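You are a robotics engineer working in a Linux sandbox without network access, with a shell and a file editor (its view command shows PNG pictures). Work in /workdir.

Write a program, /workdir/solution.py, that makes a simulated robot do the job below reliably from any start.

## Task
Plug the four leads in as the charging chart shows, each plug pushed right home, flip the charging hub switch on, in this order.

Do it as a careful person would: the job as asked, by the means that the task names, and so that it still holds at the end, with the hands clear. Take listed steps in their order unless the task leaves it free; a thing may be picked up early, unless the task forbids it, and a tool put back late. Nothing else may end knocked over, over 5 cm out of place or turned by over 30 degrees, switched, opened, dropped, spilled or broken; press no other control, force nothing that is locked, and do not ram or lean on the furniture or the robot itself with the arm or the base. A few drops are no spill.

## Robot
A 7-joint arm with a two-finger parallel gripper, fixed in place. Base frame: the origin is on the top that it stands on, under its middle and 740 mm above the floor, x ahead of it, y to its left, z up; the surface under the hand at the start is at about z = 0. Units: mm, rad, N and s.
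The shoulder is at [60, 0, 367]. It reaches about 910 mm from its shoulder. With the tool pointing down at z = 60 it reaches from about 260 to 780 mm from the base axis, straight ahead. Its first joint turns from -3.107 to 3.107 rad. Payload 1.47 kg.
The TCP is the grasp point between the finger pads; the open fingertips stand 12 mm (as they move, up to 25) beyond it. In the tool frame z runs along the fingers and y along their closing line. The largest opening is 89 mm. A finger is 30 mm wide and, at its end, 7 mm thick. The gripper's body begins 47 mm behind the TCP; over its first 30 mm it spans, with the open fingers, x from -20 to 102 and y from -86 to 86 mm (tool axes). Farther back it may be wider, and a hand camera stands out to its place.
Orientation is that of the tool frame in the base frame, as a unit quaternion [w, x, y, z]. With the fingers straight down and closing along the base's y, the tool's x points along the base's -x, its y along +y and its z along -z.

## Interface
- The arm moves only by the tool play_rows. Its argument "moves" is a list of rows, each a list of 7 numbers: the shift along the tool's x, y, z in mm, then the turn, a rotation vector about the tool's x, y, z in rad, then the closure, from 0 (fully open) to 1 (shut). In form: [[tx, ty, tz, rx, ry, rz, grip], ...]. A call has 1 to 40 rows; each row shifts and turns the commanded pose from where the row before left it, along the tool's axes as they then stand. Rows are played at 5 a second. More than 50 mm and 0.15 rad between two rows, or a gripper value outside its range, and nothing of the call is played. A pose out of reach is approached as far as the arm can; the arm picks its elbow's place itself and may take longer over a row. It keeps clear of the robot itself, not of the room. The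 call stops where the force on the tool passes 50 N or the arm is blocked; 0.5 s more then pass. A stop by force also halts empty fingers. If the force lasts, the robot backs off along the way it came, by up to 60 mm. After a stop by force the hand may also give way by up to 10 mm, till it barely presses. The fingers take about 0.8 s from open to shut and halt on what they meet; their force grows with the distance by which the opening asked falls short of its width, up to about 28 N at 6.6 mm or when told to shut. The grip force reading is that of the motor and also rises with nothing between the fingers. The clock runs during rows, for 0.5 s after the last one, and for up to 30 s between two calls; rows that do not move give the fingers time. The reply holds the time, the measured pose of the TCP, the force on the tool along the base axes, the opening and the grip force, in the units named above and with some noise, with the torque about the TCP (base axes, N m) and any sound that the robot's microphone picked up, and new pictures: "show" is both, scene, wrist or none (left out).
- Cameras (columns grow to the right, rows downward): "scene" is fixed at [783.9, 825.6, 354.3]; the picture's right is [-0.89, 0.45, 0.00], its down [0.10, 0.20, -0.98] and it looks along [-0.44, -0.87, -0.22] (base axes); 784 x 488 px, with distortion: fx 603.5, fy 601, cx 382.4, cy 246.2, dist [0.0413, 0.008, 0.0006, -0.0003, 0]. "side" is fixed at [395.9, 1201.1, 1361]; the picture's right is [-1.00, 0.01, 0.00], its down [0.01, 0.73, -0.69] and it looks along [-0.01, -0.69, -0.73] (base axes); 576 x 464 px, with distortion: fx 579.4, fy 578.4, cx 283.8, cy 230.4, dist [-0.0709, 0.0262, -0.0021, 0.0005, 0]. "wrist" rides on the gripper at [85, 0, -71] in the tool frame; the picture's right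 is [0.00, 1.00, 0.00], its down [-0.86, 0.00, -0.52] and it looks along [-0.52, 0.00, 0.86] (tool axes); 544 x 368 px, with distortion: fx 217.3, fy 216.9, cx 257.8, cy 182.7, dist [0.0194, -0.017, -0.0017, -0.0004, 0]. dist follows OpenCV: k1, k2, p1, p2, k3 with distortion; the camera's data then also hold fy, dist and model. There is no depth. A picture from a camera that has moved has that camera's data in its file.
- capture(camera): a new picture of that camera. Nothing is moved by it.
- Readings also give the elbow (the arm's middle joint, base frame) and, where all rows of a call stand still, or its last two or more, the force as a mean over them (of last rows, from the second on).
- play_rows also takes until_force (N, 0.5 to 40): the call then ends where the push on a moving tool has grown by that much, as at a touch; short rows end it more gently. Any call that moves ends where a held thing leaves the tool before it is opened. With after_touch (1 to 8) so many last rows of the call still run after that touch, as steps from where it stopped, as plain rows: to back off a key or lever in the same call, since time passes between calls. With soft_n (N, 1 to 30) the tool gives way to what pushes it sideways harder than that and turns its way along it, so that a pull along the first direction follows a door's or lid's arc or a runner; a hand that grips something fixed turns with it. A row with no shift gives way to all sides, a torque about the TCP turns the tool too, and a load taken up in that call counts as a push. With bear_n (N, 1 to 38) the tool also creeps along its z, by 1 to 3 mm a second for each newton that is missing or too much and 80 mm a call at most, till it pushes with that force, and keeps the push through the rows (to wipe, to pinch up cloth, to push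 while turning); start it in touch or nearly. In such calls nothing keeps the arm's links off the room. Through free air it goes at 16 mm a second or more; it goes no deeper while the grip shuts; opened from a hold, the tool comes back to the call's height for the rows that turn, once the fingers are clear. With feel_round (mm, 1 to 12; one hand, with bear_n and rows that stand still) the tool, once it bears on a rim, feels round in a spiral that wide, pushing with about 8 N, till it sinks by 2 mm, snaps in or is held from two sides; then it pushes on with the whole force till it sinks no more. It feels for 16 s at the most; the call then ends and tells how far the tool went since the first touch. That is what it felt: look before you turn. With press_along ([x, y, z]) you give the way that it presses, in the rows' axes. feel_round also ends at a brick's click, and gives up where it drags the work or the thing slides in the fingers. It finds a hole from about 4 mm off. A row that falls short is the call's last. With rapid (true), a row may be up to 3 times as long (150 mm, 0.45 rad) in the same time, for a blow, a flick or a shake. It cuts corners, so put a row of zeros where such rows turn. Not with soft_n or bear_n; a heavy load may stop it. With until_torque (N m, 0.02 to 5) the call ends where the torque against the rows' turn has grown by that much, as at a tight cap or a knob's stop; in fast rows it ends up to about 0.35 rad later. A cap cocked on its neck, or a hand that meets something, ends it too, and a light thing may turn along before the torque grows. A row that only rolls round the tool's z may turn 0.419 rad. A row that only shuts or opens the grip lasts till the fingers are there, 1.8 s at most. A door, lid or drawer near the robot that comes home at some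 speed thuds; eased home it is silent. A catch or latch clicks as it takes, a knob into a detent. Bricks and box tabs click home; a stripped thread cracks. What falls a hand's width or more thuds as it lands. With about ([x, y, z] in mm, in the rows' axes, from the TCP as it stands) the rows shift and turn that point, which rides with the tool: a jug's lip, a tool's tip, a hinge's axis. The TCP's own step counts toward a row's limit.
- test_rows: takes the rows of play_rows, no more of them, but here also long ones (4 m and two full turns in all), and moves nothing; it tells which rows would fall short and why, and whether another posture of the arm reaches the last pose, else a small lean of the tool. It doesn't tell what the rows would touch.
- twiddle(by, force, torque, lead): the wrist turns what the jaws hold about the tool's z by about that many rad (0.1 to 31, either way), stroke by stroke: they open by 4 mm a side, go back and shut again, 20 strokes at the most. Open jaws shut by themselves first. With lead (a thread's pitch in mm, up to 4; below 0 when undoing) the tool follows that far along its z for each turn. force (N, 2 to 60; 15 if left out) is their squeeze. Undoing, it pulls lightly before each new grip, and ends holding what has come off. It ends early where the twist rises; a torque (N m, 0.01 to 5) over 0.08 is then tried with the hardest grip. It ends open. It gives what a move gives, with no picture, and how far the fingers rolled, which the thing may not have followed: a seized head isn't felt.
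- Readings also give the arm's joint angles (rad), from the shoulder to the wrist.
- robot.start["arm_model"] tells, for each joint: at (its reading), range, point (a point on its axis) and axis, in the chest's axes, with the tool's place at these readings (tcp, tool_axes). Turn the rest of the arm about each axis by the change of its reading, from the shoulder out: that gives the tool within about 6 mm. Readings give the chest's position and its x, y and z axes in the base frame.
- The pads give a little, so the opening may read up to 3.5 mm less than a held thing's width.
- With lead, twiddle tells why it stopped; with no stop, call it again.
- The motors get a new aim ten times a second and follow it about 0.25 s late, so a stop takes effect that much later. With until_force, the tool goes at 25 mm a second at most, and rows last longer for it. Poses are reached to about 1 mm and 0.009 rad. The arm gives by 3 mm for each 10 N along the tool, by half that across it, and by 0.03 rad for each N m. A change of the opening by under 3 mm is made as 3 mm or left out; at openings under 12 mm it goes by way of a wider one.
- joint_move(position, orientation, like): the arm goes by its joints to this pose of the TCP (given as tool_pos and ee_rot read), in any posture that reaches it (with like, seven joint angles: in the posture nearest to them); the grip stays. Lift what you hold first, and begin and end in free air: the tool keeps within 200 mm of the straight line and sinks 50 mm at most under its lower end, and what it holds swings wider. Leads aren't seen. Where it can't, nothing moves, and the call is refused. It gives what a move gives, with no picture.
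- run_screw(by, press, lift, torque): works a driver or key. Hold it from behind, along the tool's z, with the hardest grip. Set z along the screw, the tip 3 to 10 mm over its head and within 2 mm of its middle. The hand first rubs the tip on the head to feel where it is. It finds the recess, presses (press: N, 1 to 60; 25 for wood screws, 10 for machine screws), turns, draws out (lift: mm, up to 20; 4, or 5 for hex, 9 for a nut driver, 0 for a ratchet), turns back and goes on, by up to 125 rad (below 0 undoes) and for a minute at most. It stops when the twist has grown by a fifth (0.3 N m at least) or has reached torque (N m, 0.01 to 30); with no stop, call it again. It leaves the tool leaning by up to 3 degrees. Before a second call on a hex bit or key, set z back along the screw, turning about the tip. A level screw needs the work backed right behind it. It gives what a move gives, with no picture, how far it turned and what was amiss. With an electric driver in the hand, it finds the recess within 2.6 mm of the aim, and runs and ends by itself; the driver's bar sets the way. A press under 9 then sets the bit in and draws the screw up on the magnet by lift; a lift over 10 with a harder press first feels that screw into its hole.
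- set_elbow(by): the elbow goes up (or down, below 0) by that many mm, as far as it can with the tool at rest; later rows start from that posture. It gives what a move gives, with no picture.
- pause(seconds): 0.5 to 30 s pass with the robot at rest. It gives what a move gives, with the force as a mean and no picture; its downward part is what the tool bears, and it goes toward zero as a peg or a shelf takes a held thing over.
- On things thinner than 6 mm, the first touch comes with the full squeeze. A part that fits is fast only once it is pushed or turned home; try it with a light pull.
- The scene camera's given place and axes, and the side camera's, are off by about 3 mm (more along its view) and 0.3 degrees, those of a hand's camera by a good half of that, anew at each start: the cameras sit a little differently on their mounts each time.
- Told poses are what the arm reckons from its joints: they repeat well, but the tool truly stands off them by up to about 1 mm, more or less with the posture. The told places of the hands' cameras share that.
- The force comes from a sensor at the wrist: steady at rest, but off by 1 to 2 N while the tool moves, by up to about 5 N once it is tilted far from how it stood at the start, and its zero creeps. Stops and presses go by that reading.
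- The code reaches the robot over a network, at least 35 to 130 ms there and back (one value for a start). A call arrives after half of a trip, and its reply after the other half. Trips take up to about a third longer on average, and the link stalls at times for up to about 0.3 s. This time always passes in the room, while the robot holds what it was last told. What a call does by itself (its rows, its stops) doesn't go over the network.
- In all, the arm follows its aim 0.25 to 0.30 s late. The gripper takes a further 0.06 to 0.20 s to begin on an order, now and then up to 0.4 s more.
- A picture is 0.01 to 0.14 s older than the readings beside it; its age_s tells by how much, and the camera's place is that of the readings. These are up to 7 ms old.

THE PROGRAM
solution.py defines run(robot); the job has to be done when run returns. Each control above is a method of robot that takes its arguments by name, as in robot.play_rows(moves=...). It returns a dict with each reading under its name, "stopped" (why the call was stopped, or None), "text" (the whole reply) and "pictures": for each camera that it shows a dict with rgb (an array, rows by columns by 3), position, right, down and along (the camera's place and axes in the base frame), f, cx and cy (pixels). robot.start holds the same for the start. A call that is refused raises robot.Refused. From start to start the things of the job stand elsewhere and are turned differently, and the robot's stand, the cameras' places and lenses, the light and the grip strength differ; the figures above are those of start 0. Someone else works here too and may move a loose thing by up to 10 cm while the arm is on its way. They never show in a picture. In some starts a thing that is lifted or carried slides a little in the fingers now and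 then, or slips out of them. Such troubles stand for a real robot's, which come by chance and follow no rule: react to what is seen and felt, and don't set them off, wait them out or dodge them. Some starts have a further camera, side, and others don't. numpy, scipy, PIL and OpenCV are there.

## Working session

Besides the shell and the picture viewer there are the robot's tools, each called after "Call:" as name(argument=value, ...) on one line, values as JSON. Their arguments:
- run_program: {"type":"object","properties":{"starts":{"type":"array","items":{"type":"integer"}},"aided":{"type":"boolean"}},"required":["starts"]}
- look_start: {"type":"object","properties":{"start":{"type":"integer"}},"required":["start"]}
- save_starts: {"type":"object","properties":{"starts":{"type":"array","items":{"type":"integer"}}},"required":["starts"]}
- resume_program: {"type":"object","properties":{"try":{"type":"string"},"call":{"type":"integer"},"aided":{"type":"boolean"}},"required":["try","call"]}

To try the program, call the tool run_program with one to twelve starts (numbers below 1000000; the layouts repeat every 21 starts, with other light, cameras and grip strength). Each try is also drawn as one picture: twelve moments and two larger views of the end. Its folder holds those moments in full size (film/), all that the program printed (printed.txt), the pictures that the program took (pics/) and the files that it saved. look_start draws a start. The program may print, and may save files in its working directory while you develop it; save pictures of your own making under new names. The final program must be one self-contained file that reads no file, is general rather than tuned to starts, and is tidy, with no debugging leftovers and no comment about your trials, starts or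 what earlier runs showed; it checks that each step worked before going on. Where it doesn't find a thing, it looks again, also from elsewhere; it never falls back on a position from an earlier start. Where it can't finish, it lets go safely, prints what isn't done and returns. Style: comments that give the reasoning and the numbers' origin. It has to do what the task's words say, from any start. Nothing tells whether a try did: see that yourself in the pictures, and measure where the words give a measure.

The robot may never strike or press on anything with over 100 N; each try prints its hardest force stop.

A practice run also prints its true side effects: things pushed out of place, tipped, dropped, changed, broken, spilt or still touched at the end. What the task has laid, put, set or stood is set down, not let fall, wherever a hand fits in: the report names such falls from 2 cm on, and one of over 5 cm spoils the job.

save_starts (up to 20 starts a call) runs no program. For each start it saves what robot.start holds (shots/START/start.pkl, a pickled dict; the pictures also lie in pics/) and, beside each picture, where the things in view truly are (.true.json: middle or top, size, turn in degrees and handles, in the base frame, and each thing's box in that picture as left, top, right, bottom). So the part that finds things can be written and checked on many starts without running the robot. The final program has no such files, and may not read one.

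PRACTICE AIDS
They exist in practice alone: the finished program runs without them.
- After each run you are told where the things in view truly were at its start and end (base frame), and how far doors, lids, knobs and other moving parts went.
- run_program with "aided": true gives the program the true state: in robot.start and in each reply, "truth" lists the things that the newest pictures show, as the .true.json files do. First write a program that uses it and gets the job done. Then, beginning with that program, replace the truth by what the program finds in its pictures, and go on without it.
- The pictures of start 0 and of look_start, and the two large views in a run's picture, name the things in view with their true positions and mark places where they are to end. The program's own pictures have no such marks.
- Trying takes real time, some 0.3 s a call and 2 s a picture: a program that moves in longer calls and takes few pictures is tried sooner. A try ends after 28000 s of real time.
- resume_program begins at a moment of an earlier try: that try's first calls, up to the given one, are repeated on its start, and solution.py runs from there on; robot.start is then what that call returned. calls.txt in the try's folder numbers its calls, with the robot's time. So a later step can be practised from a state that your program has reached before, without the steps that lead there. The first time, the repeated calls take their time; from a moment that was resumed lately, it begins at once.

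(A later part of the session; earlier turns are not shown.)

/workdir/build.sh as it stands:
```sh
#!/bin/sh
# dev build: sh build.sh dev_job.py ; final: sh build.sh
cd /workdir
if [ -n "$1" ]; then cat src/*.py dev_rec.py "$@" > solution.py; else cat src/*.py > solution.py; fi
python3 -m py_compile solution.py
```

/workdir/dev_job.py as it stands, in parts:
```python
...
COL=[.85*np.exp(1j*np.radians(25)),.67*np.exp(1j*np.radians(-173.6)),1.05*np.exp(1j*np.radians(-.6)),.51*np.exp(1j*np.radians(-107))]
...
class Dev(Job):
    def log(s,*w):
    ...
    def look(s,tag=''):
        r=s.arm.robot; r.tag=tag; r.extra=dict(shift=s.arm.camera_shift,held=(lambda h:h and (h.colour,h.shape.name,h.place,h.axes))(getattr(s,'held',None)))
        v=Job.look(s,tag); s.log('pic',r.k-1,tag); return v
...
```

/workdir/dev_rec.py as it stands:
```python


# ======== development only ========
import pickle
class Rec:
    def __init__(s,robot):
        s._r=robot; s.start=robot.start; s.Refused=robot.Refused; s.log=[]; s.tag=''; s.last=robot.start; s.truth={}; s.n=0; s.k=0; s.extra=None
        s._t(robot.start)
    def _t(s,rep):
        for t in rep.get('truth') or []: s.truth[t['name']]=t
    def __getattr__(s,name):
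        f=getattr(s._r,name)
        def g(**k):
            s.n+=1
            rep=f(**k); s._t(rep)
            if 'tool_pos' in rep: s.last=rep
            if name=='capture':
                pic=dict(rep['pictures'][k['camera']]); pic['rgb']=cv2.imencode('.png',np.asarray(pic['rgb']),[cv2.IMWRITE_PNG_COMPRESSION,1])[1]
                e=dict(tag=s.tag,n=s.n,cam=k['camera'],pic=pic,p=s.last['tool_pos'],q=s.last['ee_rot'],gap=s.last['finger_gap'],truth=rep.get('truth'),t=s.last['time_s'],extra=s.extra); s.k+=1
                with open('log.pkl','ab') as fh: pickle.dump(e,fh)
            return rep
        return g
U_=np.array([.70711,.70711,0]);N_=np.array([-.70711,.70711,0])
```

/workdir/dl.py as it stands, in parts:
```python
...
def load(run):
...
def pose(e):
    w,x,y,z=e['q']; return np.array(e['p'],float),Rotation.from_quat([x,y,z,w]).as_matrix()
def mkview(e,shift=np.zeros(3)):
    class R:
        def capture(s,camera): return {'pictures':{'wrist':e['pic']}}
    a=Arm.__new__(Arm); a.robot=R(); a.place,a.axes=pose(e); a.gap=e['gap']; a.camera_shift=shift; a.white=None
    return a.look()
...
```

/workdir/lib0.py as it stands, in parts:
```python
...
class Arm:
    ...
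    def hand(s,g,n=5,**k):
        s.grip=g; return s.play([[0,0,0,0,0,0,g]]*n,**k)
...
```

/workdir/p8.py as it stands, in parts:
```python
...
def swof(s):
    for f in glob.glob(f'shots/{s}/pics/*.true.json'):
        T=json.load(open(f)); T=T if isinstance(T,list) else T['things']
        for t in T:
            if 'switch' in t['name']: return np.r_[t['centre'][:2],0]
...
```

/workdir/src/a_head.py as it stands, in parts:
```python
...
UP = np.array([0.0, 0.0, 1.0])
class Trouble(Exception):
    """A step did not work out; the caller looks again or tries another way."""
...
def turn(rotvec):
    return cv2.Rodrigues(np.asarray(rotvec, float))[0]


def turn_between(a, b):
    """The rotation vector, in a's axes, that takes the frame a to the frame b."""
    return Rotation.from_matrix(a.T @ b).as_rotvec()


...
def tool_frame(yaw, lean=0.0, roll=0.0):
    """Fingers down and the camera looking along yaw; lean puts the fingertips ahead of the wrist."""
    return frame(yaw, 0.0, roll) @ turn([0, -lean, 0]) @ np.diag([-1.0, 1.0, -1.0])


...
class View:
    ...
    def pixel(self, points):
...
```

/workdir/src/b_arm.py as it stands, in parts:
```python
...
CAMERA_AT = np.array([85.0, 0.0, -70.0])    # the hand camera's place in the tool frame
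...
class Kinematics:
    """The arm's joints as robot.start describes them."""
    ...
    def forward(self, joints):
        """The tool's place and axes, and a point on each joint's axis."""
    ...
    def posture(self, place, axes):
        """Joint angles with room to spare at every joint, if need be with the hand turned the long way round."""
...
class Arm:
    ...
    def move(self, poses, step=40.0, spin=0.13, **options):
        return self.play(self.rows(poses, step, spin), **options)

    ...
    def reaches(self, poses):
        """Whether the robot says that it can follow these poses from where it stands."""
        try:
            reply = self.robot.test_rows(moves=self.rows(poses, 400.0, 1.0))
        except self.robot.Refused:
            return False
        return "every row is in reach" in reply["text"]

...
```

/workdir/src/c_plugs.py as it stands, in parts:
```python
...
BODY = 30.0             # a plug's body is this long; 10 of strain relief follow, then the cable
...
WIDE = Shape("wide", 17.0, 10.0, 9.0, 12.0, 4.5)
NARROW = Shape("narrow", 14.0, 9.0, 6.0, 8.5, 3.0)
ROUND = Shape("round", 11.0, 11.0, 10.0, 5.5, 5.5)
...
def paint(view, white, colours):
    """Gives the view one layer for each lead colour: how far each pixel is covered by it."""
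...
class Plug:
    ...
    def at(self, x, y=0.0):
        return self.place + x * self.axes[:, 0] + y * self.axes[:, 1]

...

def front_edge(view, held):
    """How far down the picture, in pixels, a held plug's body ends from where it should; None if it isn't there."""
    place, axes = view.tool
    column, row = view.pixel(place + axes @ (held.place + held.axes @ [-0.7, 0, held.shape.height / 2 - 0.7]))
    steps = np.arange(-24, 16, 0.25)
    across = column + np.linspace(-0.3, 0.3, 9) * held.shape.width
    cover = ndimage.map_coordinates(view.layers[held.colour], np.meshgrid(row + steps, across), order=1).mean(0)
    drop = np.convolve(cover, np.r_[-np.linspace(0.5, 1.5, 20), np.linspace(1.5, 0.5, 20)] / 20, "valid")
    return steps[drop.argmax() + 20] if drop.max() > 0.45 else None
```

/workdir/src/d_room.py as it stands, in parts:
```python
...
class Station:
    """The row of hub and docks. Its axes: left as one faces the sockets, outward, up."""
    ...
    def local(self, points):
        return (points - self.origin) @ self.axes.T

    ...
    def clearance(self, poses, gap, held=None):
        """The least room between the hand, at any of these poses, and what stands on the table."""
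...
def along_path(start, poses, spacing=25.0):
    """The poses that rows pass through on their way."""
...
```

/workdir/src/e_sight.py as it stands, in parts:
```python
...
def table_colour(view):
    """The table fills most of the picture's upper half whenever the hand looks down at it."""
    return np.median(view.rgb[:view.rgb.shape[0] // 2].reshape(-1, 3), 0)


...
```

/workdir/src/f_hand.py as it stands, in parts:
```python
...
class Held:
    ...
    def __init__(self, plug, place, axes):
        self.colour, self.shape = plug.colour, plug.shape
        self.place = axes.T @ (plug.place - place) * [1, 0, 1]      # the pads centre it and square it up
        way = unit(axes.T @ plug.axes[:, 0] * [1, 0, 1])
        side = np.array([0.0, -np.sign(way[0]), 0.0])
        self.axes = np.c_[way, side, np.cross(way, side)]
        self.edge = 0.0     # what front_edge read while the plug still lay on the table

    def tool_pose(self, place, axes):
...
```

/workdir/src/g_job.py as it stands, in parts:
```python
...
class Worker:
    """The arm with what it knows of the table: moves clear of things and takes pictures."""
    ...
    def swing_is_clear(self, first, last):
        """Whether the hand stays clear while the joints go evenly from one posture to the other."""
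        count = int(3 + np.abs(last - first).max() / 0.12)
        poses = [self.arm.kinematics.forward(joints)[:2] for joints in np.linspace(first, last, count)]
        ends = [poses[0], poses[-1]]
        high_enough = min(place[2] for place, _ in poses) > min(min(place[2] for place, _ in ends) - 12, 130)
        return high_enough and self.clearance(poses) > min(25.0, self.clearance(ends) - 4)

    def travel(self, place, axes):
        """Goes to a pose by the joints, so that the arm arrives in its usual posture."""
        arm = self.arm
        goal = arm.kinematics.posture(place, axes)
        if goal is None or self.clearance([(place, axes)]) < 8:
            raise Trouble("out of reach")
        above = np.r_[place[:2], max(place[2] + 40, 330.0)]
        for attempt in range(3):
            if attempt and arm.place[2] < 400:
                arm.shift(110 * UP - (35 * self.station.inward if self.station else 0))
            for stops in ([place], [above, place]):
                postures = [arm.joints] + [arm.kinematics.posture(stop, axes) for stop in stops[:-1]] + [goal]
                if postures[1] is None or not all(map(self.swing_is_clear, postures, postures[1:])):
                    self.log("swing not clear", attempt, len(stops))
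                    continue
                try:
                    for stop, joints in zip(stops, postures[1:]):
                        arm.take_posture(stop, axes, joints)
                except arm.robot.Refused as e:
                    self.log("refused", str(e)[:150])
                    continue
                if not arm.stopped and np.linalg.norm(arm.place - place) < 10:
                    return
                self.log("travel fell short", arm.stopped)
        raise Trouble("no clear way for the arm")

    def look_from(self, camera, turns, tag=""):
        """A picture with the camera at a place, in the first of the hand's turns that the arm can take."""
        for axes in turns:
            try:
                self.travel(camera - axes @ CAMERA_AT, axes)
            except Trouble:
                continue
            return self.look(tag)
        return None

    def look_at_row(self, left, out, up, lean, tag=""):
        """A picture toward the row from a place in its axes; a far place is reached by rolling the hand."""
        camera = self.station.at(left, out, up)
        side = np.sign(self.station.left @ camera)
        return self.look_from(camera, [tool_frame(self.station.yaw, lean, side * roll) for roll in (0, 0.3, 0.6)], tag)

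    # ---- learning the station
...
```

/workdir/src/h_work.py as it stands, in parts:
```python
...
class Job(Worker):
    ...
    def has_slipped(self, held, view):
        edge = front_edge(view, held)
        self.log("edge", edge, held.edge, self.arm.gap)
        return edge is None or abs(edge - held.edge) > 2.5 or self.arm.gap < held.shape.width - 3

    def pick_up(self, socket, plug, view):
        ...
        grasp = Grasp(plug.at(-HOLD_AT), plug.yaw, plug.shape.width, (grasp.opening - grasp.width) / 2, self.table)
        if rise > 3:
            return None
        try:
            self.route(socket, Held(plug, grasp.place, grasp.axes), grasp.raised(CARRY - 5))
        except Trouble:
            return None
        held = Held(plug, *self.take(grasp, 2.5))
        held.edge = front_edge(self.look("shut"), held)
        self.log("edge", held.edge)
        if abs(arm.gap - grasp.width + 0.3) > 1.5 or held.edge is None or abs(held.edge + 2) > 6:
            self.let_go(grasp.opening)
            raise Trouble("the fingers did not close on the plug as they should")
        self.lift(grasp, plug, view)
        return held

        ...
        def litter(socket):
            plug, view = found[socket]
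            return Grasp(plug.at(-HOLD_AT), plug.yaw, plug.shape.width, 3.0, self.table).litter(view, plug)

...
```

View /workdir/v/a.png

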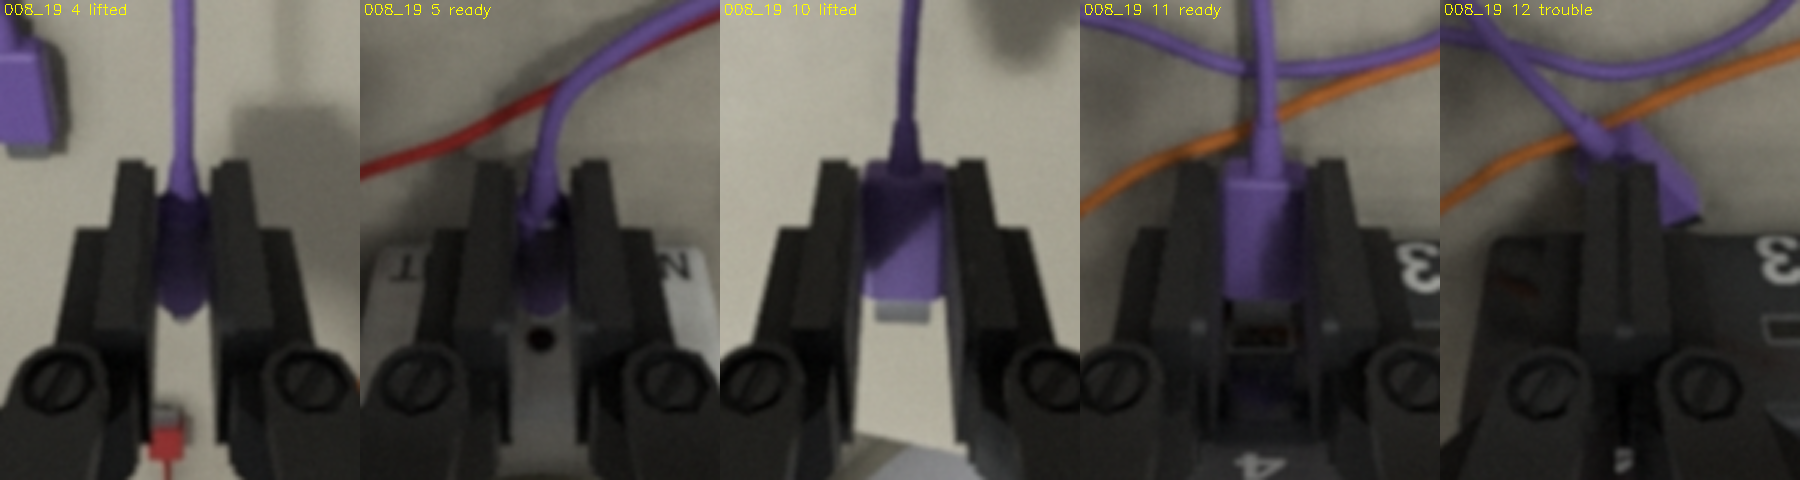

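```bash
cd /workdir && python3 - <<'E'
import re
p='src/c_plugs.py'; s=open(p).read()
i=s.index('def front_edge')
s=s[:i]+'''def body_ends(view, held):
    """How far down the picture, in pixels, a held body's front and rear show from where they should."""
    place, axes = view.tool
    steps, edge = np.arange(-24, 18, 0.25), np.r_[np.linspace(-0.5, -1.5, 20), np.linspace(1.5, 0.5, 20)] / 20
    half, ends = held.shape.height / 2 - 0.7, []
    # The camera looks from behind, so the outline ends at the front's top edge and the rear's bottom edge.
    for corner, sign, across, least in (([-0.7, 0, half], 1, (0.0, 0.15, 0.3), 0.45),
                                        ([0.7 - BODY, 0, -half], -1, (0.32, 0.38, 0.44), 0.3)):
        column, row = view.pixel(place + axes @ (held.place + held.axes @ corner))
        columns = column + np.outer((-1, 1), across).ravel() * held.shape.width * 1.5
        cover = ndimage.map_coordinates(view.layers[held.colour], np.meshgrid(row + steps, columns), order=1).mean(0)
        step = sign * np.convolve(cover, edge, "valid")
        ends.append(steps[step.argmax() + 20] if step.max() > least else np.nan)
    return np.array(ends)
'''
open(p,'w').write(s)
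E
cat > p12.py <<'E'
from p8 import *
class H: pass
for s in (0,1,4,11,13,19):
    L=load(f'runs/008_start{s}'); o=[]
    for i,e in enumerate(L):
        if e['tag'] in('lifted','ready') and e['extra'].get('held'):
            c,n,p,a=e['extra']['held']; h=H(); h.colour=c; h.shape={'wide':WIDE,'narrow':NARROW,'round':ROUND}[n]; h.place=p; h.axes=a
            v=mkview(e,pose(e)[1].T@pose(e)[1]@e['extra']['shift']); paint(v,table_colour(mkview(L[0])),COL)
            o.append(f"{'|'+n[0] if e['tag']=='lifted' else ''}{body_ends(v,h)[0]:.1f},{body_ends(v,h)[1]:.1f}")
    print(s,' '.join(o))
E
python3 p12.py
```

```text
0 |w-1.5,1.0 0.0,-1.0 |w-1.0,1.0 0.5,0.5 |n-1.2,1.0 -1.2,0.8 |w0.0,1.5 0.5,-0.2 |n-0.5,0.5 -0.2,-0.2 |r1.8,4.0 1.0,3.8 |w0.8,2.2 1.2,0.8
1 |w1.0,2.2 0.0,-0.5 |r1.0,3.5 1.2,4.2 |w1.8,2.8 1.5,1.0 |nnan,3.8
4 |w0.8,1.8 0.2,0.5 |n0.2,2.5 1.0,2.8
11 |w0.2,2.2 0.8,1.5 |r1.8,3.8 0.5,2.2 |w1.0,1.5 1.2,1.0 |r1.2,4.0 -0.2,1.8 |w-0.8,0.2 0.5,-0.2
13 |w-1.0,2.0 1.2,-0.8 |w1.2,2.5 1.5,0.5
19 |r0.2,3.8 0.2,2.0 |w-2.2,-6.8 -2.8,-9.8
```

```bash
cd /workdir && python3 - <<'E'
p='src/h_work.py'; s=open(p).read()
s=s.replace('''        edge = front_edge(view, held)
        self.log("edge", edge, held.edge, self.arm.gap)
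        return edge is None or abs(edge - held.edge) > 2.5 or self.arm.gap < held.shape.width - 3
''','''        moved = np.abs(body_ends(view, held) - held.ends)
        self.log("moved", moved, self.arm.gap)
        # Light and shade alone move the ends by up to 3 pixels; one end may lie under a cable.
        return np.isnan(moved).all() or np.nanmax(moved) > 4.5 or self.arm.gap < held.shape.width - 3
''')
s=s.replace('''        held.edge = front_edge(self.look("shut"), held)
        self.log("edge", held.edge)
        if abs(arm.gap - grasp.width + 0.3) > 1.5 or held.edge is None or abs(held.edge + 2) > 6:
''','''        held.ends = body_ends(self.look("shut"), held)
        self.log("ends", held.ends)
        if abs(arm.gap - grasp.width + 0.3) > 1.5 or not (np.abs(held.ends - [0.5, 2]) < 6).any():
''')
open(p,'w').write(s)
p='src/f_hand.py'; s=open(p).read()
s=s.replace('''        self.edge = 0.0     # what front_edge read while the plug still lay on the table
''','''        self.ends = None    # what body_ends read while the plug still lay on the table
''')
open(p,'w').write(s)
E
sh build.sh dev_job.py && echo ok
```

```text
ok
```

Call:
run_program(starts=[0,1,4,5], aided=true)

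```text
start 0: the program ran to its end; ended at 53 s after 44 calls; force stops 0; side effects: none; picture: runs/009_start0/film.png
truly, at the start (base frame, mm): teal lead middle [567.0, 221.0, 2.0]; teal wide plug middle [497.0, 111.0, 5.0], turned 157.0 degrees; teal round plug middle [538.0, 94.0, 6.0], turned 157.0 degrees; orange lead middle [209.0, 119.0, 2.0]; orange wide plug middle [327.0, 176.0, 5.0], turned -74.0 degrees; orange narrow plug middle [338.0, 133.0, 5.0], turned -74.0 degrees; purple lead middle [492.0, 293.0, 2.0]; purple wide plug middle [369.0, 250.0, 5.0], turned 119.0 degrees; purple round plug middle [390.0, 211.0, 6.0], turned 119.0 degrees; red lead middle [267.0, -65.0, 2.0]; red wide plug middle [384.0, -8.0, 5.0], turned -74.0 degrees; red narrow plug middle [395.0, -51.0, 5.0], turned -74.0 degrees; charging hub switch middle [522.0, -41.0, 56.0], turned to -0.0 degrees (shut 0.0, open 20.0)
truly, at the end (base frame, mm): teal lead middle [567.0, 221.0, 2.0]; teal wide plug middle [497.0, 111.0, 5.0], turned 157.0 degrees; teal round plug middle [538.0, 94.0, 6.0], turned 157.0 degrees; orange lead middle [209.0, 119.0, 2.0]; orange wide plug middle [327.0, 176.0, 5.0], turned -74.0 degrees; orange narrow plug middle [338.0, 133.0, 5.0], turned -74.0 degrees; purple lead middle [492.0, 293.0, 2.0]; purple wide plug middle [369.0, 250.0, 5.0], turned 119.0 degrees; purple round plug middle [390.0, 211.0, 6.0], turned 119.0 degrees; red lead middle [267.0, -65.0, 2.0]; red wide plug middle [384.0, -8.0, 5.0], turned -74.0 degrees; red narrow plug middle [395.0, -51.0, 5.0], turned -74.0 degrees; charging hub switch middle [522.0, -41.0, 56.0], turned to -0.0 degrees (shut 0.0, open 20.0)
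truly, parts that move: charging hub switch turns from 0 (shut) to 20 (open) degrees: -0 at the start, -0 to -0 on the way, -0 at the end
CRASH

start 1: the program ran to its end; ended at 50 s after 26 calls; force stops 0; side effects: none; picture: runs/009_start1/film.png
truly, at the start (base frame, mm): teal lead middle [715.0, 208.0, 2.0]; teal wide plug middle [594.0, 178.0, 5.0], turned 102.0 degrees; teal round plug middle [603.0, 135.0, 6.0], turned 102.0 degrees; orange lead middle [298.0, 31.0, 2.0]; orange wide plug middle [375.0, 136.0, 5.0], turned -46.0 degrees; orange narrow plug middle [405.0, 103.0, 5.0], turned -46.0 degrees; purple lead middle [618.0, 318.0, 2.0]; purple wide plug middle [520.0, 232.0, 5.0], turned 141.0 degrees; purple round plug middle [553.0, 204.0, 6.0], turned 141.0 degrees; red lead middle [384.0, -110.0, 2.0]; red wide plug middle [455.0, -1.0, 5.0], turned -43.0 degrees; red narrow plug middle [486.0, -32.0, 5.0], turned -43.0 degrees; charging hub switch middle [557.0, -76.0, 56.0], turned to -0.0 degrees (shut 0.0, open 20.0); brush head box middle [355.0, -581.0, 55.0], turned -147.0 degrees; charging chart middle [725.0, -148.0, 133.0], turned -135.0 degrees
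truly, at the end (base frame, mm): teal lead middle [715.0, 208.0, 2.0]; teal wide plug middle [594.0, 178.0, 5.0], turned 102.0 degrees; teal round plug middle [603.0, 135.0, 6.0], turned 102.0 degrees; orange lead middle [298.0, 31.0, 2.0]; orange wide plug middle [375.0, 136.0, 5.0], turned -46.0 degrees; orange narrow plug middle [405.0, 103.0, 5.0], turned -46.0 degrees; purple lead middle [618.0, 318.0, 2.0]; purple wide plug middle [520.0, 232.0, 5.0], turned 141.0 degrees; purple round plug middle [553.0, 204.0, 6.0], turned 141.0 degrees; red lead middle [384.0, -110.0, 2.0]; red wide plug middle [455.0, -1.0, 5.0], turned -43.0 degrees; red narrow plug middle [486.0, -32.0, 5.0], turned -43.0 degrees; charging hub switch middle [557.0, -76.0, 56.0], turned to -0.0 degrees (shut 0.0, open 20.0); charging chart middle [725.0, -148.0, 133.0], turned -135.0 degrees
truly, parts that move: charging hub switch turns from 0 (shut) to 20 (open) degrees: -0 at the start, -0 to -0 on the way, -0 at the end
CRASH

start 4: the program ran to its end; ended at 47 s after 34 calls; force stops 0; side effects: none; picture: runs/009_start4/film.png
truly, at the start (base frame, mm): teal lead middle [682.0, 324.0, 2.0]; teal wide plug middle [558.0, 303.0, 5.0], turned 100.0 degrees; teal round plug middle [566.0, 260.0, 6.0], turned 100.0 degrees; orange lead middle [221.0, 166.0, 2.0]; orange wide plug middle [342.0, 213.0, 5.0], turned -79.0 degrees; orange narrow plug middle [350.0, 169.0, 5.0], turned -79.0 degrees; purple lead middle [553.0, 423.0, 2.0]; purple wide plug middle [451.0, 342.0, 5.0], turned 138.0 degrees; purple round plug middle [484.0, 313.0, 6.0], turned 138.0 degrees; red lead middle [307.0, 27.0, 2.0]; red wide plug middle [409.0, 109.0, 5.0],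 turned -61.0 degrees; red narrow plug middle [429.0, 70.0, 5.0], turned -61.0 degrees; charging hub switch middle [557.0, 65.0, 56.0], turned to -0.0 degrees (shut 0.0, open 20.0)
truly, at the end (base frame, mm): teal lead middle [682.0, 324.0, 2.0]; teal wide plug middle [558.0, 303.0, 5.0], turned 100.0 degrees; teal round plug middle [566.0, 260.0, 6.0], turned 100.0 degrees; orange lead middle [221.0, 166.0, 2.0]; orange wide plug middle [342.0, 213.0, 5.0], turned -79.0 degrees; orange narrow plug middle [350.0, 169.0, 5.0], turned -79.0 degrees; purple lead middle [553.0, 423.0, 2.0]; purple wide plug middle [451.0, 342.0, 5.0], turned 138.0 degrees; purple round plug middle [484.0, 313.0, 6.0], turned 138.0 degrees; red lead middle [307.0, 27.0, 2.0]; red wide plug middle [409.0, 109.0, 5.0], turned -61.0 degrees; red narrow plug middle [429.0, 70.0, 5.0], turned -61.0 degrees; charging hub switch middle [557.0, 65.0, 56.0], turned to -0.0 degrees (shut 0.0, open 20.0); charging chart middle [704.0, -42.0, 133.0], turned -136.0 degrees
truly, parts that move: charging hub switch turns from 0 (shut) to 20 (open) degrees: -0 at the start, -0 to -0 on the way, -0 at the end
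CRASH

start 5: the program ran to its end; ended at 30 s after 27 calls; force stops 0; side effects: none; picture: runs/009_start5/film.png
truly, at the start (base frame, mm): teal lead middle [535.0, 504.0, 2.0]; teal wide plug middle [489.0, 385.0, 5.0], turned 165.0 degrees; teal round plug middle [530.0, 372.0, 6.0], turned 169.0 degrees; orange lead middle [335.0, 253.0, 7.0]; orange wide plug middle [449.0, 320.0, 5.0], turned -82.0 degrees; orange narrow plug middle [454.0, 276.0, 5.0], turned -82.0 degrees; purple lead middle [457.0, 522.0, 2.0]; purple wide plug middle [366.0, 429.0, 5.0], turned 135.0 degrees; purple round plug middle [396.0, 410.0, 6.0], turned 148.0 degrees; red lead middle [277.0, 182.0, 2.0]; red wide plug middle [357.0, 285.0, 5.0], turned -47.0 degrees; red narrow plug middle [386.0, 252.0, 5.0], turned -47.0 degrees; charging hub switch middle [487.0, 136.0, 56.0], turned to -0.0 degrees (shut 0.0, open 20.0); charging chart middle [723.0, 130.0, 133.0], turned -136.0 degrees
truly, at the end (base frame, mm): teal lead middle [535.0, 504.0, 2.0]; teal wide plug middle [489.0, 385.0, 5.0], turned 165.0 degrees; teal round plug middle [530.0, 372.0, 6.0], turned 169.0 degrees; orange lead middle [335.0, 253.0, 7.0]; orange wide plug middle [449.0, 320.0, 5.0], turned -82.0 degrees; orange narrow plug middle [454.0, 276.0, 5.0], turned -82.0 degrees; purple lead middle [457.0, 522.0, 2.0]; purple wide plug middle [366.0, 429.0, 5.0], turned 135.0 degrees; purple round plug middle [396.0, 410.0, 6.0], turned 148.0 degrees; red lead middle [277.0, 182.0, 2.0]; red wide plug middle [357.0, 285.0, 5.0], turned -47.0 degrees; red narrow plug middle [386.0, 252.0, 5.0], turned -47.0 degrees; charging hub switch middle [487.0, 136.0, 56.0],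 turned to -0.0 degrees (shut 0.0, open 20.0); charging chart middle [723.0, 130.0, 133.0], turned -136.0 degrees
truly, parts that move: charging hub switch turns from 0 (shut) to 20 (open) degrees: -0 at the start, -0 to -0 on the way, -0 at the end
CRASH
```

```bash
cd /workdir && for s in 0 1 4 5; do echo == $s; cut -c1-200 runs/009_start$s/dev.txt | tail -28; done
```

```text
== 0
  41   48.2 swing not clear 0 1
  41   48.2 swing not clear 0 2
  42   50.3 swing not clear 1 1
  42   50.3 swing not clear 1 2
  43   51.7 swing not clear 2 1
  43   51.7 swing not clear 2 2
  43   51.7 swing not clear 0 1
  43   51.7 swing not clear 0 2
  44   53.3 swing not clear 1 1
  44   53.3 swing not clear 1 2
  44   53.3 swing not clear 2 1
  44   53.3 swing not clear 2 2
  44   53.3 swing not clear 0 1
  44   53.3 swing not clear 0 2
  44   53.3 swing not clear 1 1
  44   53.3 swing not clear 1 2
  44   53.3 swing not clear 2 1
  44   53.3 swing not clear 2 2
  44   53.3 Traceback (most recent call last):
  File "solution.py", line 1504, in run
    j.learn_station(); st=j.station
    ~~~~~~~~~~~~~~~^^
  File "solution.py", line 976, in learn_station
    docks = self.find_docks(self.find_chart())
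  File "solution.py", line 972, in find_docks
    raise Trouble("not all docks were found")
<run_path>.Trouble: not all docks were found

== 1
  14   25.2 swing not clear 0 2
  15   27.1 swing not clear 1 1
  18   33.1 pic 5 docks
  18   33.1 station 315.17 [60.3  0.2 29.8] [-59.7  -0.1  29.8] [-335.5   -1.    29.8] [224.5   0.7  29.8] [334.2   1.   29.8] [-335.5   -1.    29.8] [-224.8   -0.6   29.8] ['narrow', 'round', 'narrow
  19   35.5 swing not clear 0 1
  19   35.5 swing not clear 0 2
  20   38.2 swing not clear 1 1
  20   38.2 swing not clear 1 2
  21   40.0 swing not clear 2 1
  24   45.4 pic 6 survey
  24   45.4 next night {'port1': 18, 'baby': 3, 'port2': 9, 'tooth': -8, 'port3': 7, 'face': -10, 'port4': -47, 'night': -64}
  26   49.8 pic 7 top
  26   49.8 top <purple round [135. 154.] yaw -129 mis 0.03 | err [ 0.4 -0.1 -0.5] tilt 90 z [0.0, 11.0]>
  26   49.8 litter [0. 0.]
  26   49.8 Traceback (most recent call last):
  File "solution.py", line 1510, in run
    ok=j.plug_all() and j.switch_on(); j.look_at_row(0,120,390,-.3,'end')
       ~~~~~~~~~~^^
  File "solution.py", line 1430, in plug_all
    self.plug_in(socket, plug, overview)
    ~~~~~~~~~~~~^^^^^^^^^^^^^^^^^^^^^^^^
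  File "solution.py", line 1330, in plug_in
    held = self.pick_up(socket, plug, view)
  File "solution.py", line 1299, in pick_up
    grasp = grasps[litter[0] > litter[1] + 3]
            ~~~~~~^^^^^^^^^^^^^^^^^^^^^^^^^^^
TypeError: list indices must be integers or slices, not numpy.bool

== 4
  24   28.6 swing not clear 0 1
  24   28.6 swing not clear 0 2
  25   30.1 swing not clear 1 1
  25   30.1 swing not clear 1 2
  25   30.1 swing not clear 2 1
  25   30.1 swing not clear 2 2
  27   34.2 pic 4 docks
  29   37.4 pic 5 docks
  29   37.4 station 314.87 [60.9  0.6 29.8] [-59.1   0.8  29.8] [-333.9    1.5   29.8] [2.261e+02 2.000e-01 2.980e+01] [ 3.364e+02 -1.000e-01  2.980e+01] [-333.9    1.5   29.8] [-224.1    1.2   29.8] 
  32   42.2 pic 6 survey
  32   42.2 next night {'port1': 20, 'baby': 2, 'port2': 9, 'tooth': -8, 'port3': 6, 'face': -10, 'port4': -45, 'night': -63}
  34   46.9 pic 7 top
  34   46.9 top <purple round [ 62. 182.] yaw -132 mis 0.03 | err [ 0.5 -1.5 -0.5] tilt 90 z [0.0, 11.0]>
  34   46.9 litter [0. 0.]
  34   46.9 Traceback (most recent call last):
  File "solution.py", line 1510, in run
    ok=j.plug_all() and j.switch_on(); j.look_at_row(0,120,390,-.3,'end')
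       ~~~~~~~~~~^^
  File "solution.py", line 1430, in plug_all
    self.plug_in(socket, plug, overview)
    ~~~~~~~~~~~~^^^^^^^^^^^^^^^^^^^^^^^^
  File "solution.py", line 1330, in plug_in
    held = self.pick_up(socket, plug, view)
  File "solution.py", line 1299, in pick_up
    grasp = grasps[litter[0] > litter[1] + 3]
            ~~~~~~^^^^^^^^^^^^^^^^^^^^^^^^^^^
TypeError: list indices must be integers or slices, not numpy.bool

== 5
  11   12.9 refused it found no way there; nothing moved
  12   12.9 refused it found no way there; nothing moved
  14   15.0 refused it found no way there; nothing moved
  15   15.0 refused it found no way there; nothing moved
  17   16.5 refused it found no way there; nothing moved
  18   16.5 refused it found no way there; nothing moved
  20   18.4 pic 4 docks
  22   21.6 pic 5 docks
  22   21.6 station 315.22 [58.8  0.4 29.8] [-61.2  -0.   29.8] [-338.4   -1.1   29.8] [223.8   1.1  29.8] [332.8   1.5  29.8] [-338.4   -1.1   29.8] [-226.6   -0.6   29.8] ['narrow', 'round', 'narrow
  25   26.6 pic 6 survey
  25   26.6 next tooth {'port1': 17, 'baby': 0, 'port2': 9, 'tooth': -7, 'port3': 170, 'face': 152, 'port4': 16, 'night': 0}
  27   30.0 pic 7 top
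  27   30.0 top <teal round [139.  89.] yaw -101 mis 0.03 | err [ 0.2  0.8 -0.5] tilt 90 z [0.0, 11.0]>
  27   30.0 litter [0. 0.]
  27   30.0 Traceback (most recent call last):
  File "solution.py", line 1510, in run
    ok=j.plug_all() and j.switch_on(); j.look_at_row(0,120,390,-.3,'end')
       ~~~~~~~~~~^^
  File "solution.py", line 1430, in plug_all
    self.plug_in(socket, plug, overview)
    ~~~~~~~~~~~~^^^^^^^^^^^^^^^^^^^^^^^^
  File "solution.py", line 1330, in plug_in
    held = self.pick_up(socket, plug, view)
  File "solution.py", line 1299, in pick_up
    grasp = grasps[litter[0] > litter[1] + 3]
            ~~~~~~^^^^^^^^^^^^^^^^^^^^^^^^^^^
TypeError: list indices must be integers or slices, not numpy.bool
```

```bash
cd /workdir && for s in 0 1 4 5; do echo == $s; grep -v "^  File\|^    " runs/009_start$s/dev.txt | awk '{ if ($3=="swing") printf "s%s%s ",$6,$7; else if ($3=="pic") printf "\n#%s %s(%s) ",$4,$5,$1; else if ($3=="refused") printf "R "; else printf "[%s] ", $3}'; echo; done; cat p8.py | head -30; sed -n 1,14p runs/009_start5/calls.txt | cut -c1-260
```

```text
== 0

#0 find(1) 
#1 hub(3) s01 s02 
#2 chart(6) s01 
#3 docks(9) s01 s02 s11 R s21 R s01 s02 s11 s12 s21 s22 s01 s02 s11 s12 s21 s22 
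#4 docks(18) s01 R R R R R R R s11 R s21 R s01 s02 s11 s12 s21 s22 s01 s02 s11 s12 s21 s22 s01 
#5 docks(41) s01 s02 s11 s12 s21 s22 s01 s02 s11 s12 s21 s22 s01 s02 s11 s12 s21 s22 [Traceback] [all] [] 
== 1

#0 find(1) s01 s02 s11 s12 s21 s22 s01 s02 s11 s12 s21 s22 s01 s02 s11 s12 s21 s22 s01 s02 s11 s12 s21 s22 s01 s02 s11 s12 s21 s22 s01 s02 s11 s12 s21 s22 s01 s02 s11 s12 s21 s22 s01 s02 s11 s12 s21 s22 s01 s02 s11 s12 s21 s22 s01 s02 s11 s12 s21 s22 s01 s02 s11 s12 s21 s22 s01 s02 s11 s12 s21 s22 s01 
#1 find(5) s01 
#2 hub(8) s01 s02 
#3 chart(11) s01 
#4 docks(14) s01 s02 s11 
#5 docks(18) [station] s01 s02 s11 s12 s21 
#6 survey(24) [next] 
#7 top(26) [top] [litter] [Traceback] [indices] [] 
== 4

#0 find(1) 
#1 hub(3) s01 
#2 chart(6) s01 s02 s11 s12 s21 s22 s01 
#3 docks(10) s01 s02 s11 R s21 R s01 R s11 R s21 R s01 s02 s11 s12 s21 s22 
#4 docks(27) 
#5 docks(29) [station] 
#6 survey(32) [next] 
#7 top(34) [top] [litter] [Traceback] [indices] [] 
== 5

#0 find(1) 
#1 hub(3) s01 
#2 chart(6) s01 s02 s11 s12 s21 s22 s01 
#3 docks(10) R R R R R R 
#4 docks(20) 
#5 docks(22) [station] 
#6 survey(25) [next] 
#7 top(27) [top] [litter] [Traceback] [indices] [] 
from p1 import *
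import json
np.set_printoptions(suppress=True,linewidth=170,precision=1)
def startview(s):
    d=pickle.load(open(f'shots/{s}/start.pkl','rb')); e=dict(pic=d['pictures']['wrist'],p=d['tool_pos'],q=d['ee_rot'],gap=d['finger_gap'])
    class A: pass
    a=A(); a.place,a.axes=pose(e); a.gap=e['gap']; sh=camera_shift(View(e['pic']),a); return mkview(e,sh),sh
def swof(s):
    for f in glob.glob(f'shots/{s}/pics/*.true.json'):
        T=json.load(open(f)); T=T if isinstance(T,list) else T['things']
        for t in T:
            if 'switch' in t['name']: return np.r_[t['centre'][:2],0]
if __name__=='__main__':
  o=[]
  for s in range(40):
    v,sh=startview(s); st=spot_hub(v); T=Station(swof(s)+60*U_+46*N_,-np.pi/4)
    o.append('-' if st is None else f"{np.linalg.norm(st.origin-T.origin):.0f}/{np.degrees(wrap(st.yaw-T.yaw)):.0f}")
  print(*o); ims=[]
  for s in (4,5,11,13,14,1,6,19):
    _,sh=startview(s); V={e['tag']:mkview(e,sh) for e in load(f'runs/006_start{s}')}; T=Station(swof(s)+60*U_+46*N_,-np.pi/4); w=table_colour(V['s0'])
    f=lambda st:None if st is None else np.r_[T.local(st.origin),np.degrees(wrap(st.yaw-T.yaw))]
    st=spot_hub(V['over']); m=measure_hub(V['h1'],st or T); rows=read_chart(V['chart'],w)
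    print(s,f(st),f(m),f(measure_hub(V['h3'],T)),rows and [(round(np.degrees(np.angle(c))),round(float(abs(c)),2)) for c,_ in rows])
    for v in V.values(): paint(v,w,COL)
    for k in ('dL','dL2','dR','dR2'):
        if k in V: print('    ',k,*[f"{d.shape.name[0]}{T.local(d.place)}{np.array([likeness(n,d.label) for _,n in rows or []])*10}" for d in spot_docks(V[k],m or T)])
1 0.1 s capture
2 3.2 s joint_move
3 3.3 s capture
4 6.6 s joint_move
5 7.5 s joint_move
6 7.7 s capture
7 9.1 s play_rows
8 11.7 s joint_move
9 12.9 s joint_move
10 13.0 s capture
11 15.0 s play_rows
12 16.5 s play_rows
13 18.4 s joint_move
14 18.5 s capture
```

```bash
cd /workdir; python3 - <<'E'
import pickle,numpy as np
np.set_printoptions(precision=2,suppress=True,linewidth=150)
for s in range(21):
    d=pickle.load(open(f'shots/{s}/start.pkl','rb')); print(s,np.array(d['joint angles']),np.array(d['tool_pos']).round())
print(np.array(d['arm_model']['range']).T)
E
```

```text
0 [ 1.01 -0.32 -0.41  2.23 -0.13  1.2  -2.48] [393. 204. 362.]
1 [-0.77 -0.13  0.11  2.2   0.02  1.07  2.47] [ 398. -263.  321.]
2 [ 0.56 -0.06  0.09  2.1   0.01  1.1  -2.49] [417. 277. 329.]
3 [ 1.   -0.53 -0.49  2.5  -0.27  1.13 -2.47] [361. 142. 318.]
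4 [ 0.91 -0.22 -0.31  2.2  -0.07  1.15 -2.5 ] [406. 224. 347.]
5 [ 0.65  0.03  0.1   1.98 -0.    1.13 -2.38] [410. 329. 335.]
6 [ 0.59  0.06  0.13  1.97 -0.01  1.11 -2.42] [427. 321. 327.]
7 [ 0.8   0.06  0.12  1.77 -0.01  1.32 -2.21] [359. 395. 400.]
8 [ 1.24 -0.33 -0.68  2.28 -0.23  1.13 -2.45] [408. 188. 332.]
9 [ 0.84 -0.17 -0.29  2.15 -0.06  1.16 -2.57] [428. 212. 352.]
10 [-1.67 -0.91  1.22  2.24  0.85  1.41  2.31] [460. -57. 309.]
11 [ 1.01 -0.16  0.1   2.2   0.02  1.1  -2.03] [243. 381. 331.]
12 [ 1.11 -0.45  0.09  2.3   0.04  1.3  -1.96] [179. 325. 388.]
13 [ 0.62  0.04  0.13  1.85 -0.    1.26 -2.39] [419. 331. 380.]
14 [-0.95 -0.35  0.08  2.33  0.03  1.16  2.25] [ 300. -282.  349.]
15 [ 1.55 -0.65 -1.21  2.23 -0.64  1.25 -2.48] [467.  58. 316.]
16 [ 1.75 -0.5  -1.22  2.08 -0.49  1.29 -2.42] [472. 139. 356.]
17 [-0.92 -0.22  0.29  2.13  0.07  1.23  2.48] [ 401. -235.  376.]
18 [-1.77 -0.89  1.17  2.19  0.8   1.45  2.23] [ 452. -100.  335.]
19 [ 1.27 -1.03 -0.98  2.33 -0.79  1.56 -2.51] [403. -36. 347.]
20 [ 1.18 -0.63 -0.63  2.33 -0.36  1.36 -2.42] [372. 121. 381.]
[[-3.05 -2.02 -3.05 -0.05 -3.05 -1.66 -3.05]
 [ 3.05  2.06  3.05  3.16  3.05  3.11  3.05]]
```

```bash
cd /workdir && cat > q1.py <<'E'
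from p8 import *
np.set_printoptions(precision=2)
for s in (1,4):
    d=pickle.load(open(f'shots/{s}/start.pkl','rb')); K=Kinematics(d); T=Station(swof(s)+60*U_+46*N_,-np.pi/4)
    j=np.array(d['joint angles']); print(s,j)
    for l,o,u,lean in ((0,165,115,.5),(20,15,330,.55),(260,180,130,.5),(-260,170,130,.5),(0,120,390,-.3)):
        side=np.sign(T.left@T.at(l,o,u))
        for roll in (0,.3,.6):
            ax=tool_frame(T.yaw,lean,side*roll); p=T.at(l,o,u)-ax@CAMERA_AT; g=K.posture(p,ax)
            if g is not None: break
        P=[K.forward(q)[:2] for q in np.linspace(j,g,12)]
        print('  ',(l,o,u),roll,g,p.round(),'z',np.array([p[2] for p,_ in P]).round().astype(int),'c',np.array([T.clearance([x],89) for x in P]).round().astype(int)); j=g
E
python3 q1.py
```

```text
1 [-0.77 -0.13  0.11  2.2   0.02  1.07  2.47]
   (0, 165, 115) 0 [-0.88  0.8   1.11  2.32 -1.72  1.01 -0.92] [527.  39.  94.] z [320 282 248 218 190 164 140 120 104  93  89  94] c [ 32  -2 -14 -39 -40 -32 -39 -40  -4  18  27  54]
   (20, 15, 330) 0 [-1.14  0.66  1.42  1.93 -1.3   1.13 -1.58] [648. -53. 315.] z [ 94 112 130 149 168 188 209 229 250 272 293 315] c [54 59 66 67 55 46 44 37 25 14 15 29]
   (260, 180, 130) 0 [-0.03  1.11  0.8   1.33 -1.38  1.17 -1.2 ] [700. 234. 109.] z [315 305 292 276 259 240 219 197 175 153 131 109] c [ 29  22  13  16   3 -13 -24  -7  13  32  44  68]
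   (-260, 170, 130) 0 [-2.24  0.69  1.49  2.92 -2.15  0.74 -1.22] [ 339. -141.  109.] z [109 110 114 119 124 129 133 134 132 127 119 109] c [ 68  13 -18 -28   9  -1   0 -34 -37 -14  10  58]
   (0, 120, 390) 0 [-1.18  0.65  1.43  1.87 -0.39  1.35 -1.97] [525.  41. 298.] z [109 116 126 137 149 163 178 196 215 238 266 298] c [ 58  24  -4 -13 -28 -29 -19 -12   0  22  71 121]
4 [ 0.91 -0.22 -0.31  2.2  -0.07  1.15 -2.5 ]
   (0, 165, 115) 0 [-0.42  0.85  1.03  2.12 -1.54  1.13 -0.79] [527. 180.  94.] z [347 317 287 258 228 198 169 142 118 101  92  94] c [204 161 131 104  84  73  67  67  59  52  51  54]
   (20, 15, 330) 0 [-0.74  0.67  1.33  1.81 -1.27  1.29 -1.38] [648.  88. 315.] z [ 94 113 132 151 171 191 211 232 253 273 294 315] c [54 61 70 68 55 44 42 42 29 17 17 29]
   (260, 180, 130) 0 [ 0.52  1.46  0.7   0.48 -1.23  1.37 -1.41] [700. 375. 109.] z [315 311 300 285 265 242 217 191 166 144 124 109] c [ 29  25  16   7  11 -13 -31 -23  -1  17  37  68]
   (-260, 170, 130) 0 [-1.66  0.7   1.64  2.96 -1.84  1.02 -0.79] [339.  -0. 109.] z [109  98  97 106 121 138 153 162 162 153 134 109] c [ 68  14 -28 -40 -39 -22   4  14  -6 -13  10  58]
   (0, 120, 390) 0 [-0.83  0.67  1.36  1.82 -0.38  1.28 -1.73] [525. 182. 298.] z [109 117 127 137 149 163 179 196 217 240 267 298] c [ 58  34  16   2   0  10  11  17  33  52  88 121]
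```

```bash
cd /workdir && python3 - <<'E'
p='src/g_job.py'; s=open(p).read()
i=s.index('    def travel('); k=s.index('    def look_from(')
s=s[:i]+'''    def stops(self, joints, start, goal, splits):
        """Poses with their postures that lead to a goal by clear swings; None if there are none."""
        last = self.arm.kinematics.posture(*goal)
        if last is None or self.clearance([goal]) < 8:
            return None
        if self.swing_is_clear(joints, last):
            return [(*goal, last)]
        outward = -self.station.inward if self.station else np.zeros(3)
        for up, out in ((40, 30), (130, 60), (240, 30)) if splits else ():
            middle = ((start[0] + goal[0]) / 2 + up * UP + out * outward, start[1] @ turn(turn_between(start[1], goal[1]) / 2))
            first = self.stops(joints, start, middle, splits - 1)
            rest = first and self.stops(first[-1][2], middle, goal, splits - 1)
            if rest:
                return first + rest
        return None

    def travel(self, place, axes):
        """Goes to a pose by the joints, so that the arm arrives in its usual posture."""
        arm = self.arm
        if arm.kinematics.posture(place, axes) is None or self.clearance([(place, axes)]) < 8:
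            raise Trouble("out of reach")
        for rise in (0, 110, 110):
            if rise:
                arm.shift(min(rise, max(520 - arm.place[2], 0)) * UP)
            plans = (self.stops(arm.joints, (arm.place, arm.axes), (place, axes), splits) for splits in (1, 2))
            stops = next(filter(None, plans), [])
            self.log("travel", rise, len(stops))
            for stop in stops:
                try:
                    arm.take_posture(*stop)
                except arm.robot.Refused as e:
                    self.log("refused", stop[0], stop[2], arm.joints)
                    line = [stop[:2]]
                    if self.clearance(along_path((arm.aim, arm.aim_axes), line)) < 8 or not arm.reaches(line):
                        raise Trouble("out of reach") from None
                    arm.move(line)
                if arm.stopped or np.linalg.norm(arm.place - stop[0]) > 10:
                    self.log("travel fell short", arm.stopped)
                    break
            if np.linalg.norm(arm.place - place) < 10 and np.linalg.norm(turn_between(arm.axes, axes)) < 0.05:
                return
        raise Trouble("no clear way for the arm")

'''+s[k:]
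s=s.replace('''        """A picture toward the row from a place in its axes; a far place is reached by rolling the hand."""
        camera = self.station.at(left, out, up)
        side = np.sign(self.station.left @ camera)
        return self.look_from(camera, [tool_frame(self.station.yaw, lean, side * roll) for roll in (0, 0.3, 0.6)], tag)
''','''        """A picture toward the row from a place in its axes; rolling the hand helps at very far or near places."""
        camera = self.station.at(left, out, up)
        side = np.sign(self.station.left @ camera) * np.sign(np.linalg.norm(camera[:2]) - 450)
        return self.look_from(camera, [tool_frame(self.station.yaw, lean, side * roll) for roll in (0, 0.3, 0.6)], tag)
''')
open(p,'w').write(s)
p='src/h_work.py'; s=open(p).read()
s=s.replace("grasp = grasps[litter[0] > litter[1] + 3]","grasp = grasps[1] if litter[0] > litter[1] + 3 else grasps[0]")
open(p,'w').write(s)
E
cat > q2.py <<'E'
# offline: kinematic mock, travel plans for all layouts
from p8 import *
import time
class R:
    class Refused(Exception): pass
class MA(Arm):
    def __init__(s,d):
        s.robot=R; s.kinematics=Kinematics(d); s.gap=89; s.stopped=None; s.set(np.array(d['joint angles'])); s.n=0
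    def set(s,j): s.joints=j; s.place,s.axes,_=s.kinematics.forward(j); s.aim,s.aim_axes=s.place,s.axes
    def take_posture(s,p,a,j): s.set(j); s.n+=1
    def shift(s,by):
        K=s.kinematics; g=s.place+by; j0=s.joints
        s.set(least_squares(lambda j:np.r_[K.forward(j)[0]-g,200*turn_between(s.axes,K.forward(j)[1]),3*(j-j0)],j0).x); s.n+=10
    def look(s): return 1
for s in range(21):
    d=pickle.load(open(f'shots/{s}/start.pkl','rb')); T=Station(swof(s)+60*U_+46*N_,-np.pi/4)
    w=Worker.__new__(Worker); w.arm=MA(d); w.station=T; w.colours=[]; o=[]; t=time.time()
    for v in ((0,165,115,.5),(20,15,330,.55),(260,180,130,.5),(-260,170,130,.5),(0,120,390,-.3),(280,125,200,0),(-280,125,200,0),(0,125,200,0)):
        w.arm.n=0; r=w.look_at_row(*v); o.append(f"{w.arm.n if r else '-'}({w.arm.joints[3]:.1f})")
    print(s,T.local(np.zeros(3))[:2].round(),*o,round(time.time()-t,1))
E
python3 q2.py
```

```text
0 [-400.  352.] 1(2.4) 2(2.0) 2(1.4) 3(3.1) 2(2.0) 2(1.0) 4(2.8) 2(2.3) 1.8
1 [-400.  402.] 12(2.3) 2(1.9) 2(1.3) 2(2.9) 2(1.9) 2(0.7) 4(2.7) 2(2.1) 2.7
2 [-450.  352.] 1(2.2) 2(1.9) 2(1.1) 2(3.0) 2(1.9) 2(1.0) 4(2.8) 2(2.1) 1.3
3 [-400.  352.] 1(2.4) 2(2.0) 2(1.4) 3(3.1) 2(2.0) 2(1.0) 4(2.8) 2(2.3) 1.7
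4 [-500.  302.] 1(2.1) 2(1.8) 2(0.5) 2(3.0) 2(1.8) 2(0.5) 4(2.8) 2(2.0) 1.6
5 [-501.  202.] 1(2.2) 2(1.9) 2(0.6) 2(3.0) 1(2.0) 2(0.9) 4(3.1) 2(2.2) 1.4
6 [-450.  402.] 1(2.2) 2(1.8) 2(1.0) 2(2.8) 2(1.7) 2(0.7) 4(2.6) 2(2.0) 1.5
7 [-400.  402.] 1(2.3) 2(1.9) 2(1.3) 2(2.9) 2(1.9) 2(0.7) 4(2.7) 2(2.1) 1.5
8 [-450.  402.] 1(2.2) 2(1.8) 2(1.0) 2(2.8) 2(1.7) 2(0.7) 4(2.6) 2(2.0) 1.4
9 [-450.  302.] 1(2.3) 2(2.0) 2(1.1) 2(3.1) 2(2.0) 2(0.5) 4(2.9) 2(2.2) 1.8
10 [-450.  352.] 3(2.2) 2(1.9) 2(1.1) 2(3.0) 2(1.9) 2(1.0) 4(2.8) 2(2.1) 2.3
11 [-400.  303.] 1(2.5) 2(2.1) 2(1.4) 2(2.9) 1(2.1) 2(1.2) 4(3.0) 2(2.4) 1.3
12 [-500.  252.] 1(2.1) 2(1.9) 2(0.6) 2(3.0) 2(1.9) 2(0.8) 4(2.9) 2(2.1) 1.4
13 [-400.  402.] 1(2.3) 2(1.9) 2(1.3) 2(2.9) 2(1.9) 2(0.7) 4(2.7) 2(2.1) 1.5
14 [-350.  402.] 13(2.5) 2(2.1) 2(1.6) 2(2.9) 2(2.0) 2(1.2) 4(2.7) 2(2.3) 3.3
15 [-400.  352.] 2(2.4) 2(2.0) 2(1.4) 3(3.1) 2(2.0) 2(1.0) 4(2.8) 2(2.3) 1.8
16 [-400.  352.] 2(2.4) 2(2.0) 2(1.4) 3(3.1) 2(2.0) 2(1.0) 4(2.8) 2(2.3) 1.8
17 [-400.  352.] 3(2.4) 2(2.0) 2(1.4) 3(3.1) 2(2.0) 2(1.0) 4(2.8) 2(2.3) 2.5
18 [-400.  352.] 3(2.4) 2(2.0) 2(1.4) 3(3.1) 2(2.0) 2(1.0) 4(2.8) 2(2.3) 2.3
19 [-400.  303.] 2(2.5) 2(2.1) 2(1.4) 2(2.9) 1(2.1) 2(1.2) 4(3.0) 2(2.4) 1.6
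20 [-450.  252.] 2(2.3) 2(2.1) 2(1.2) 2(3.0) 1(2.1) 2(0.8) 4(3.1) 2(2.3) 1.5
```

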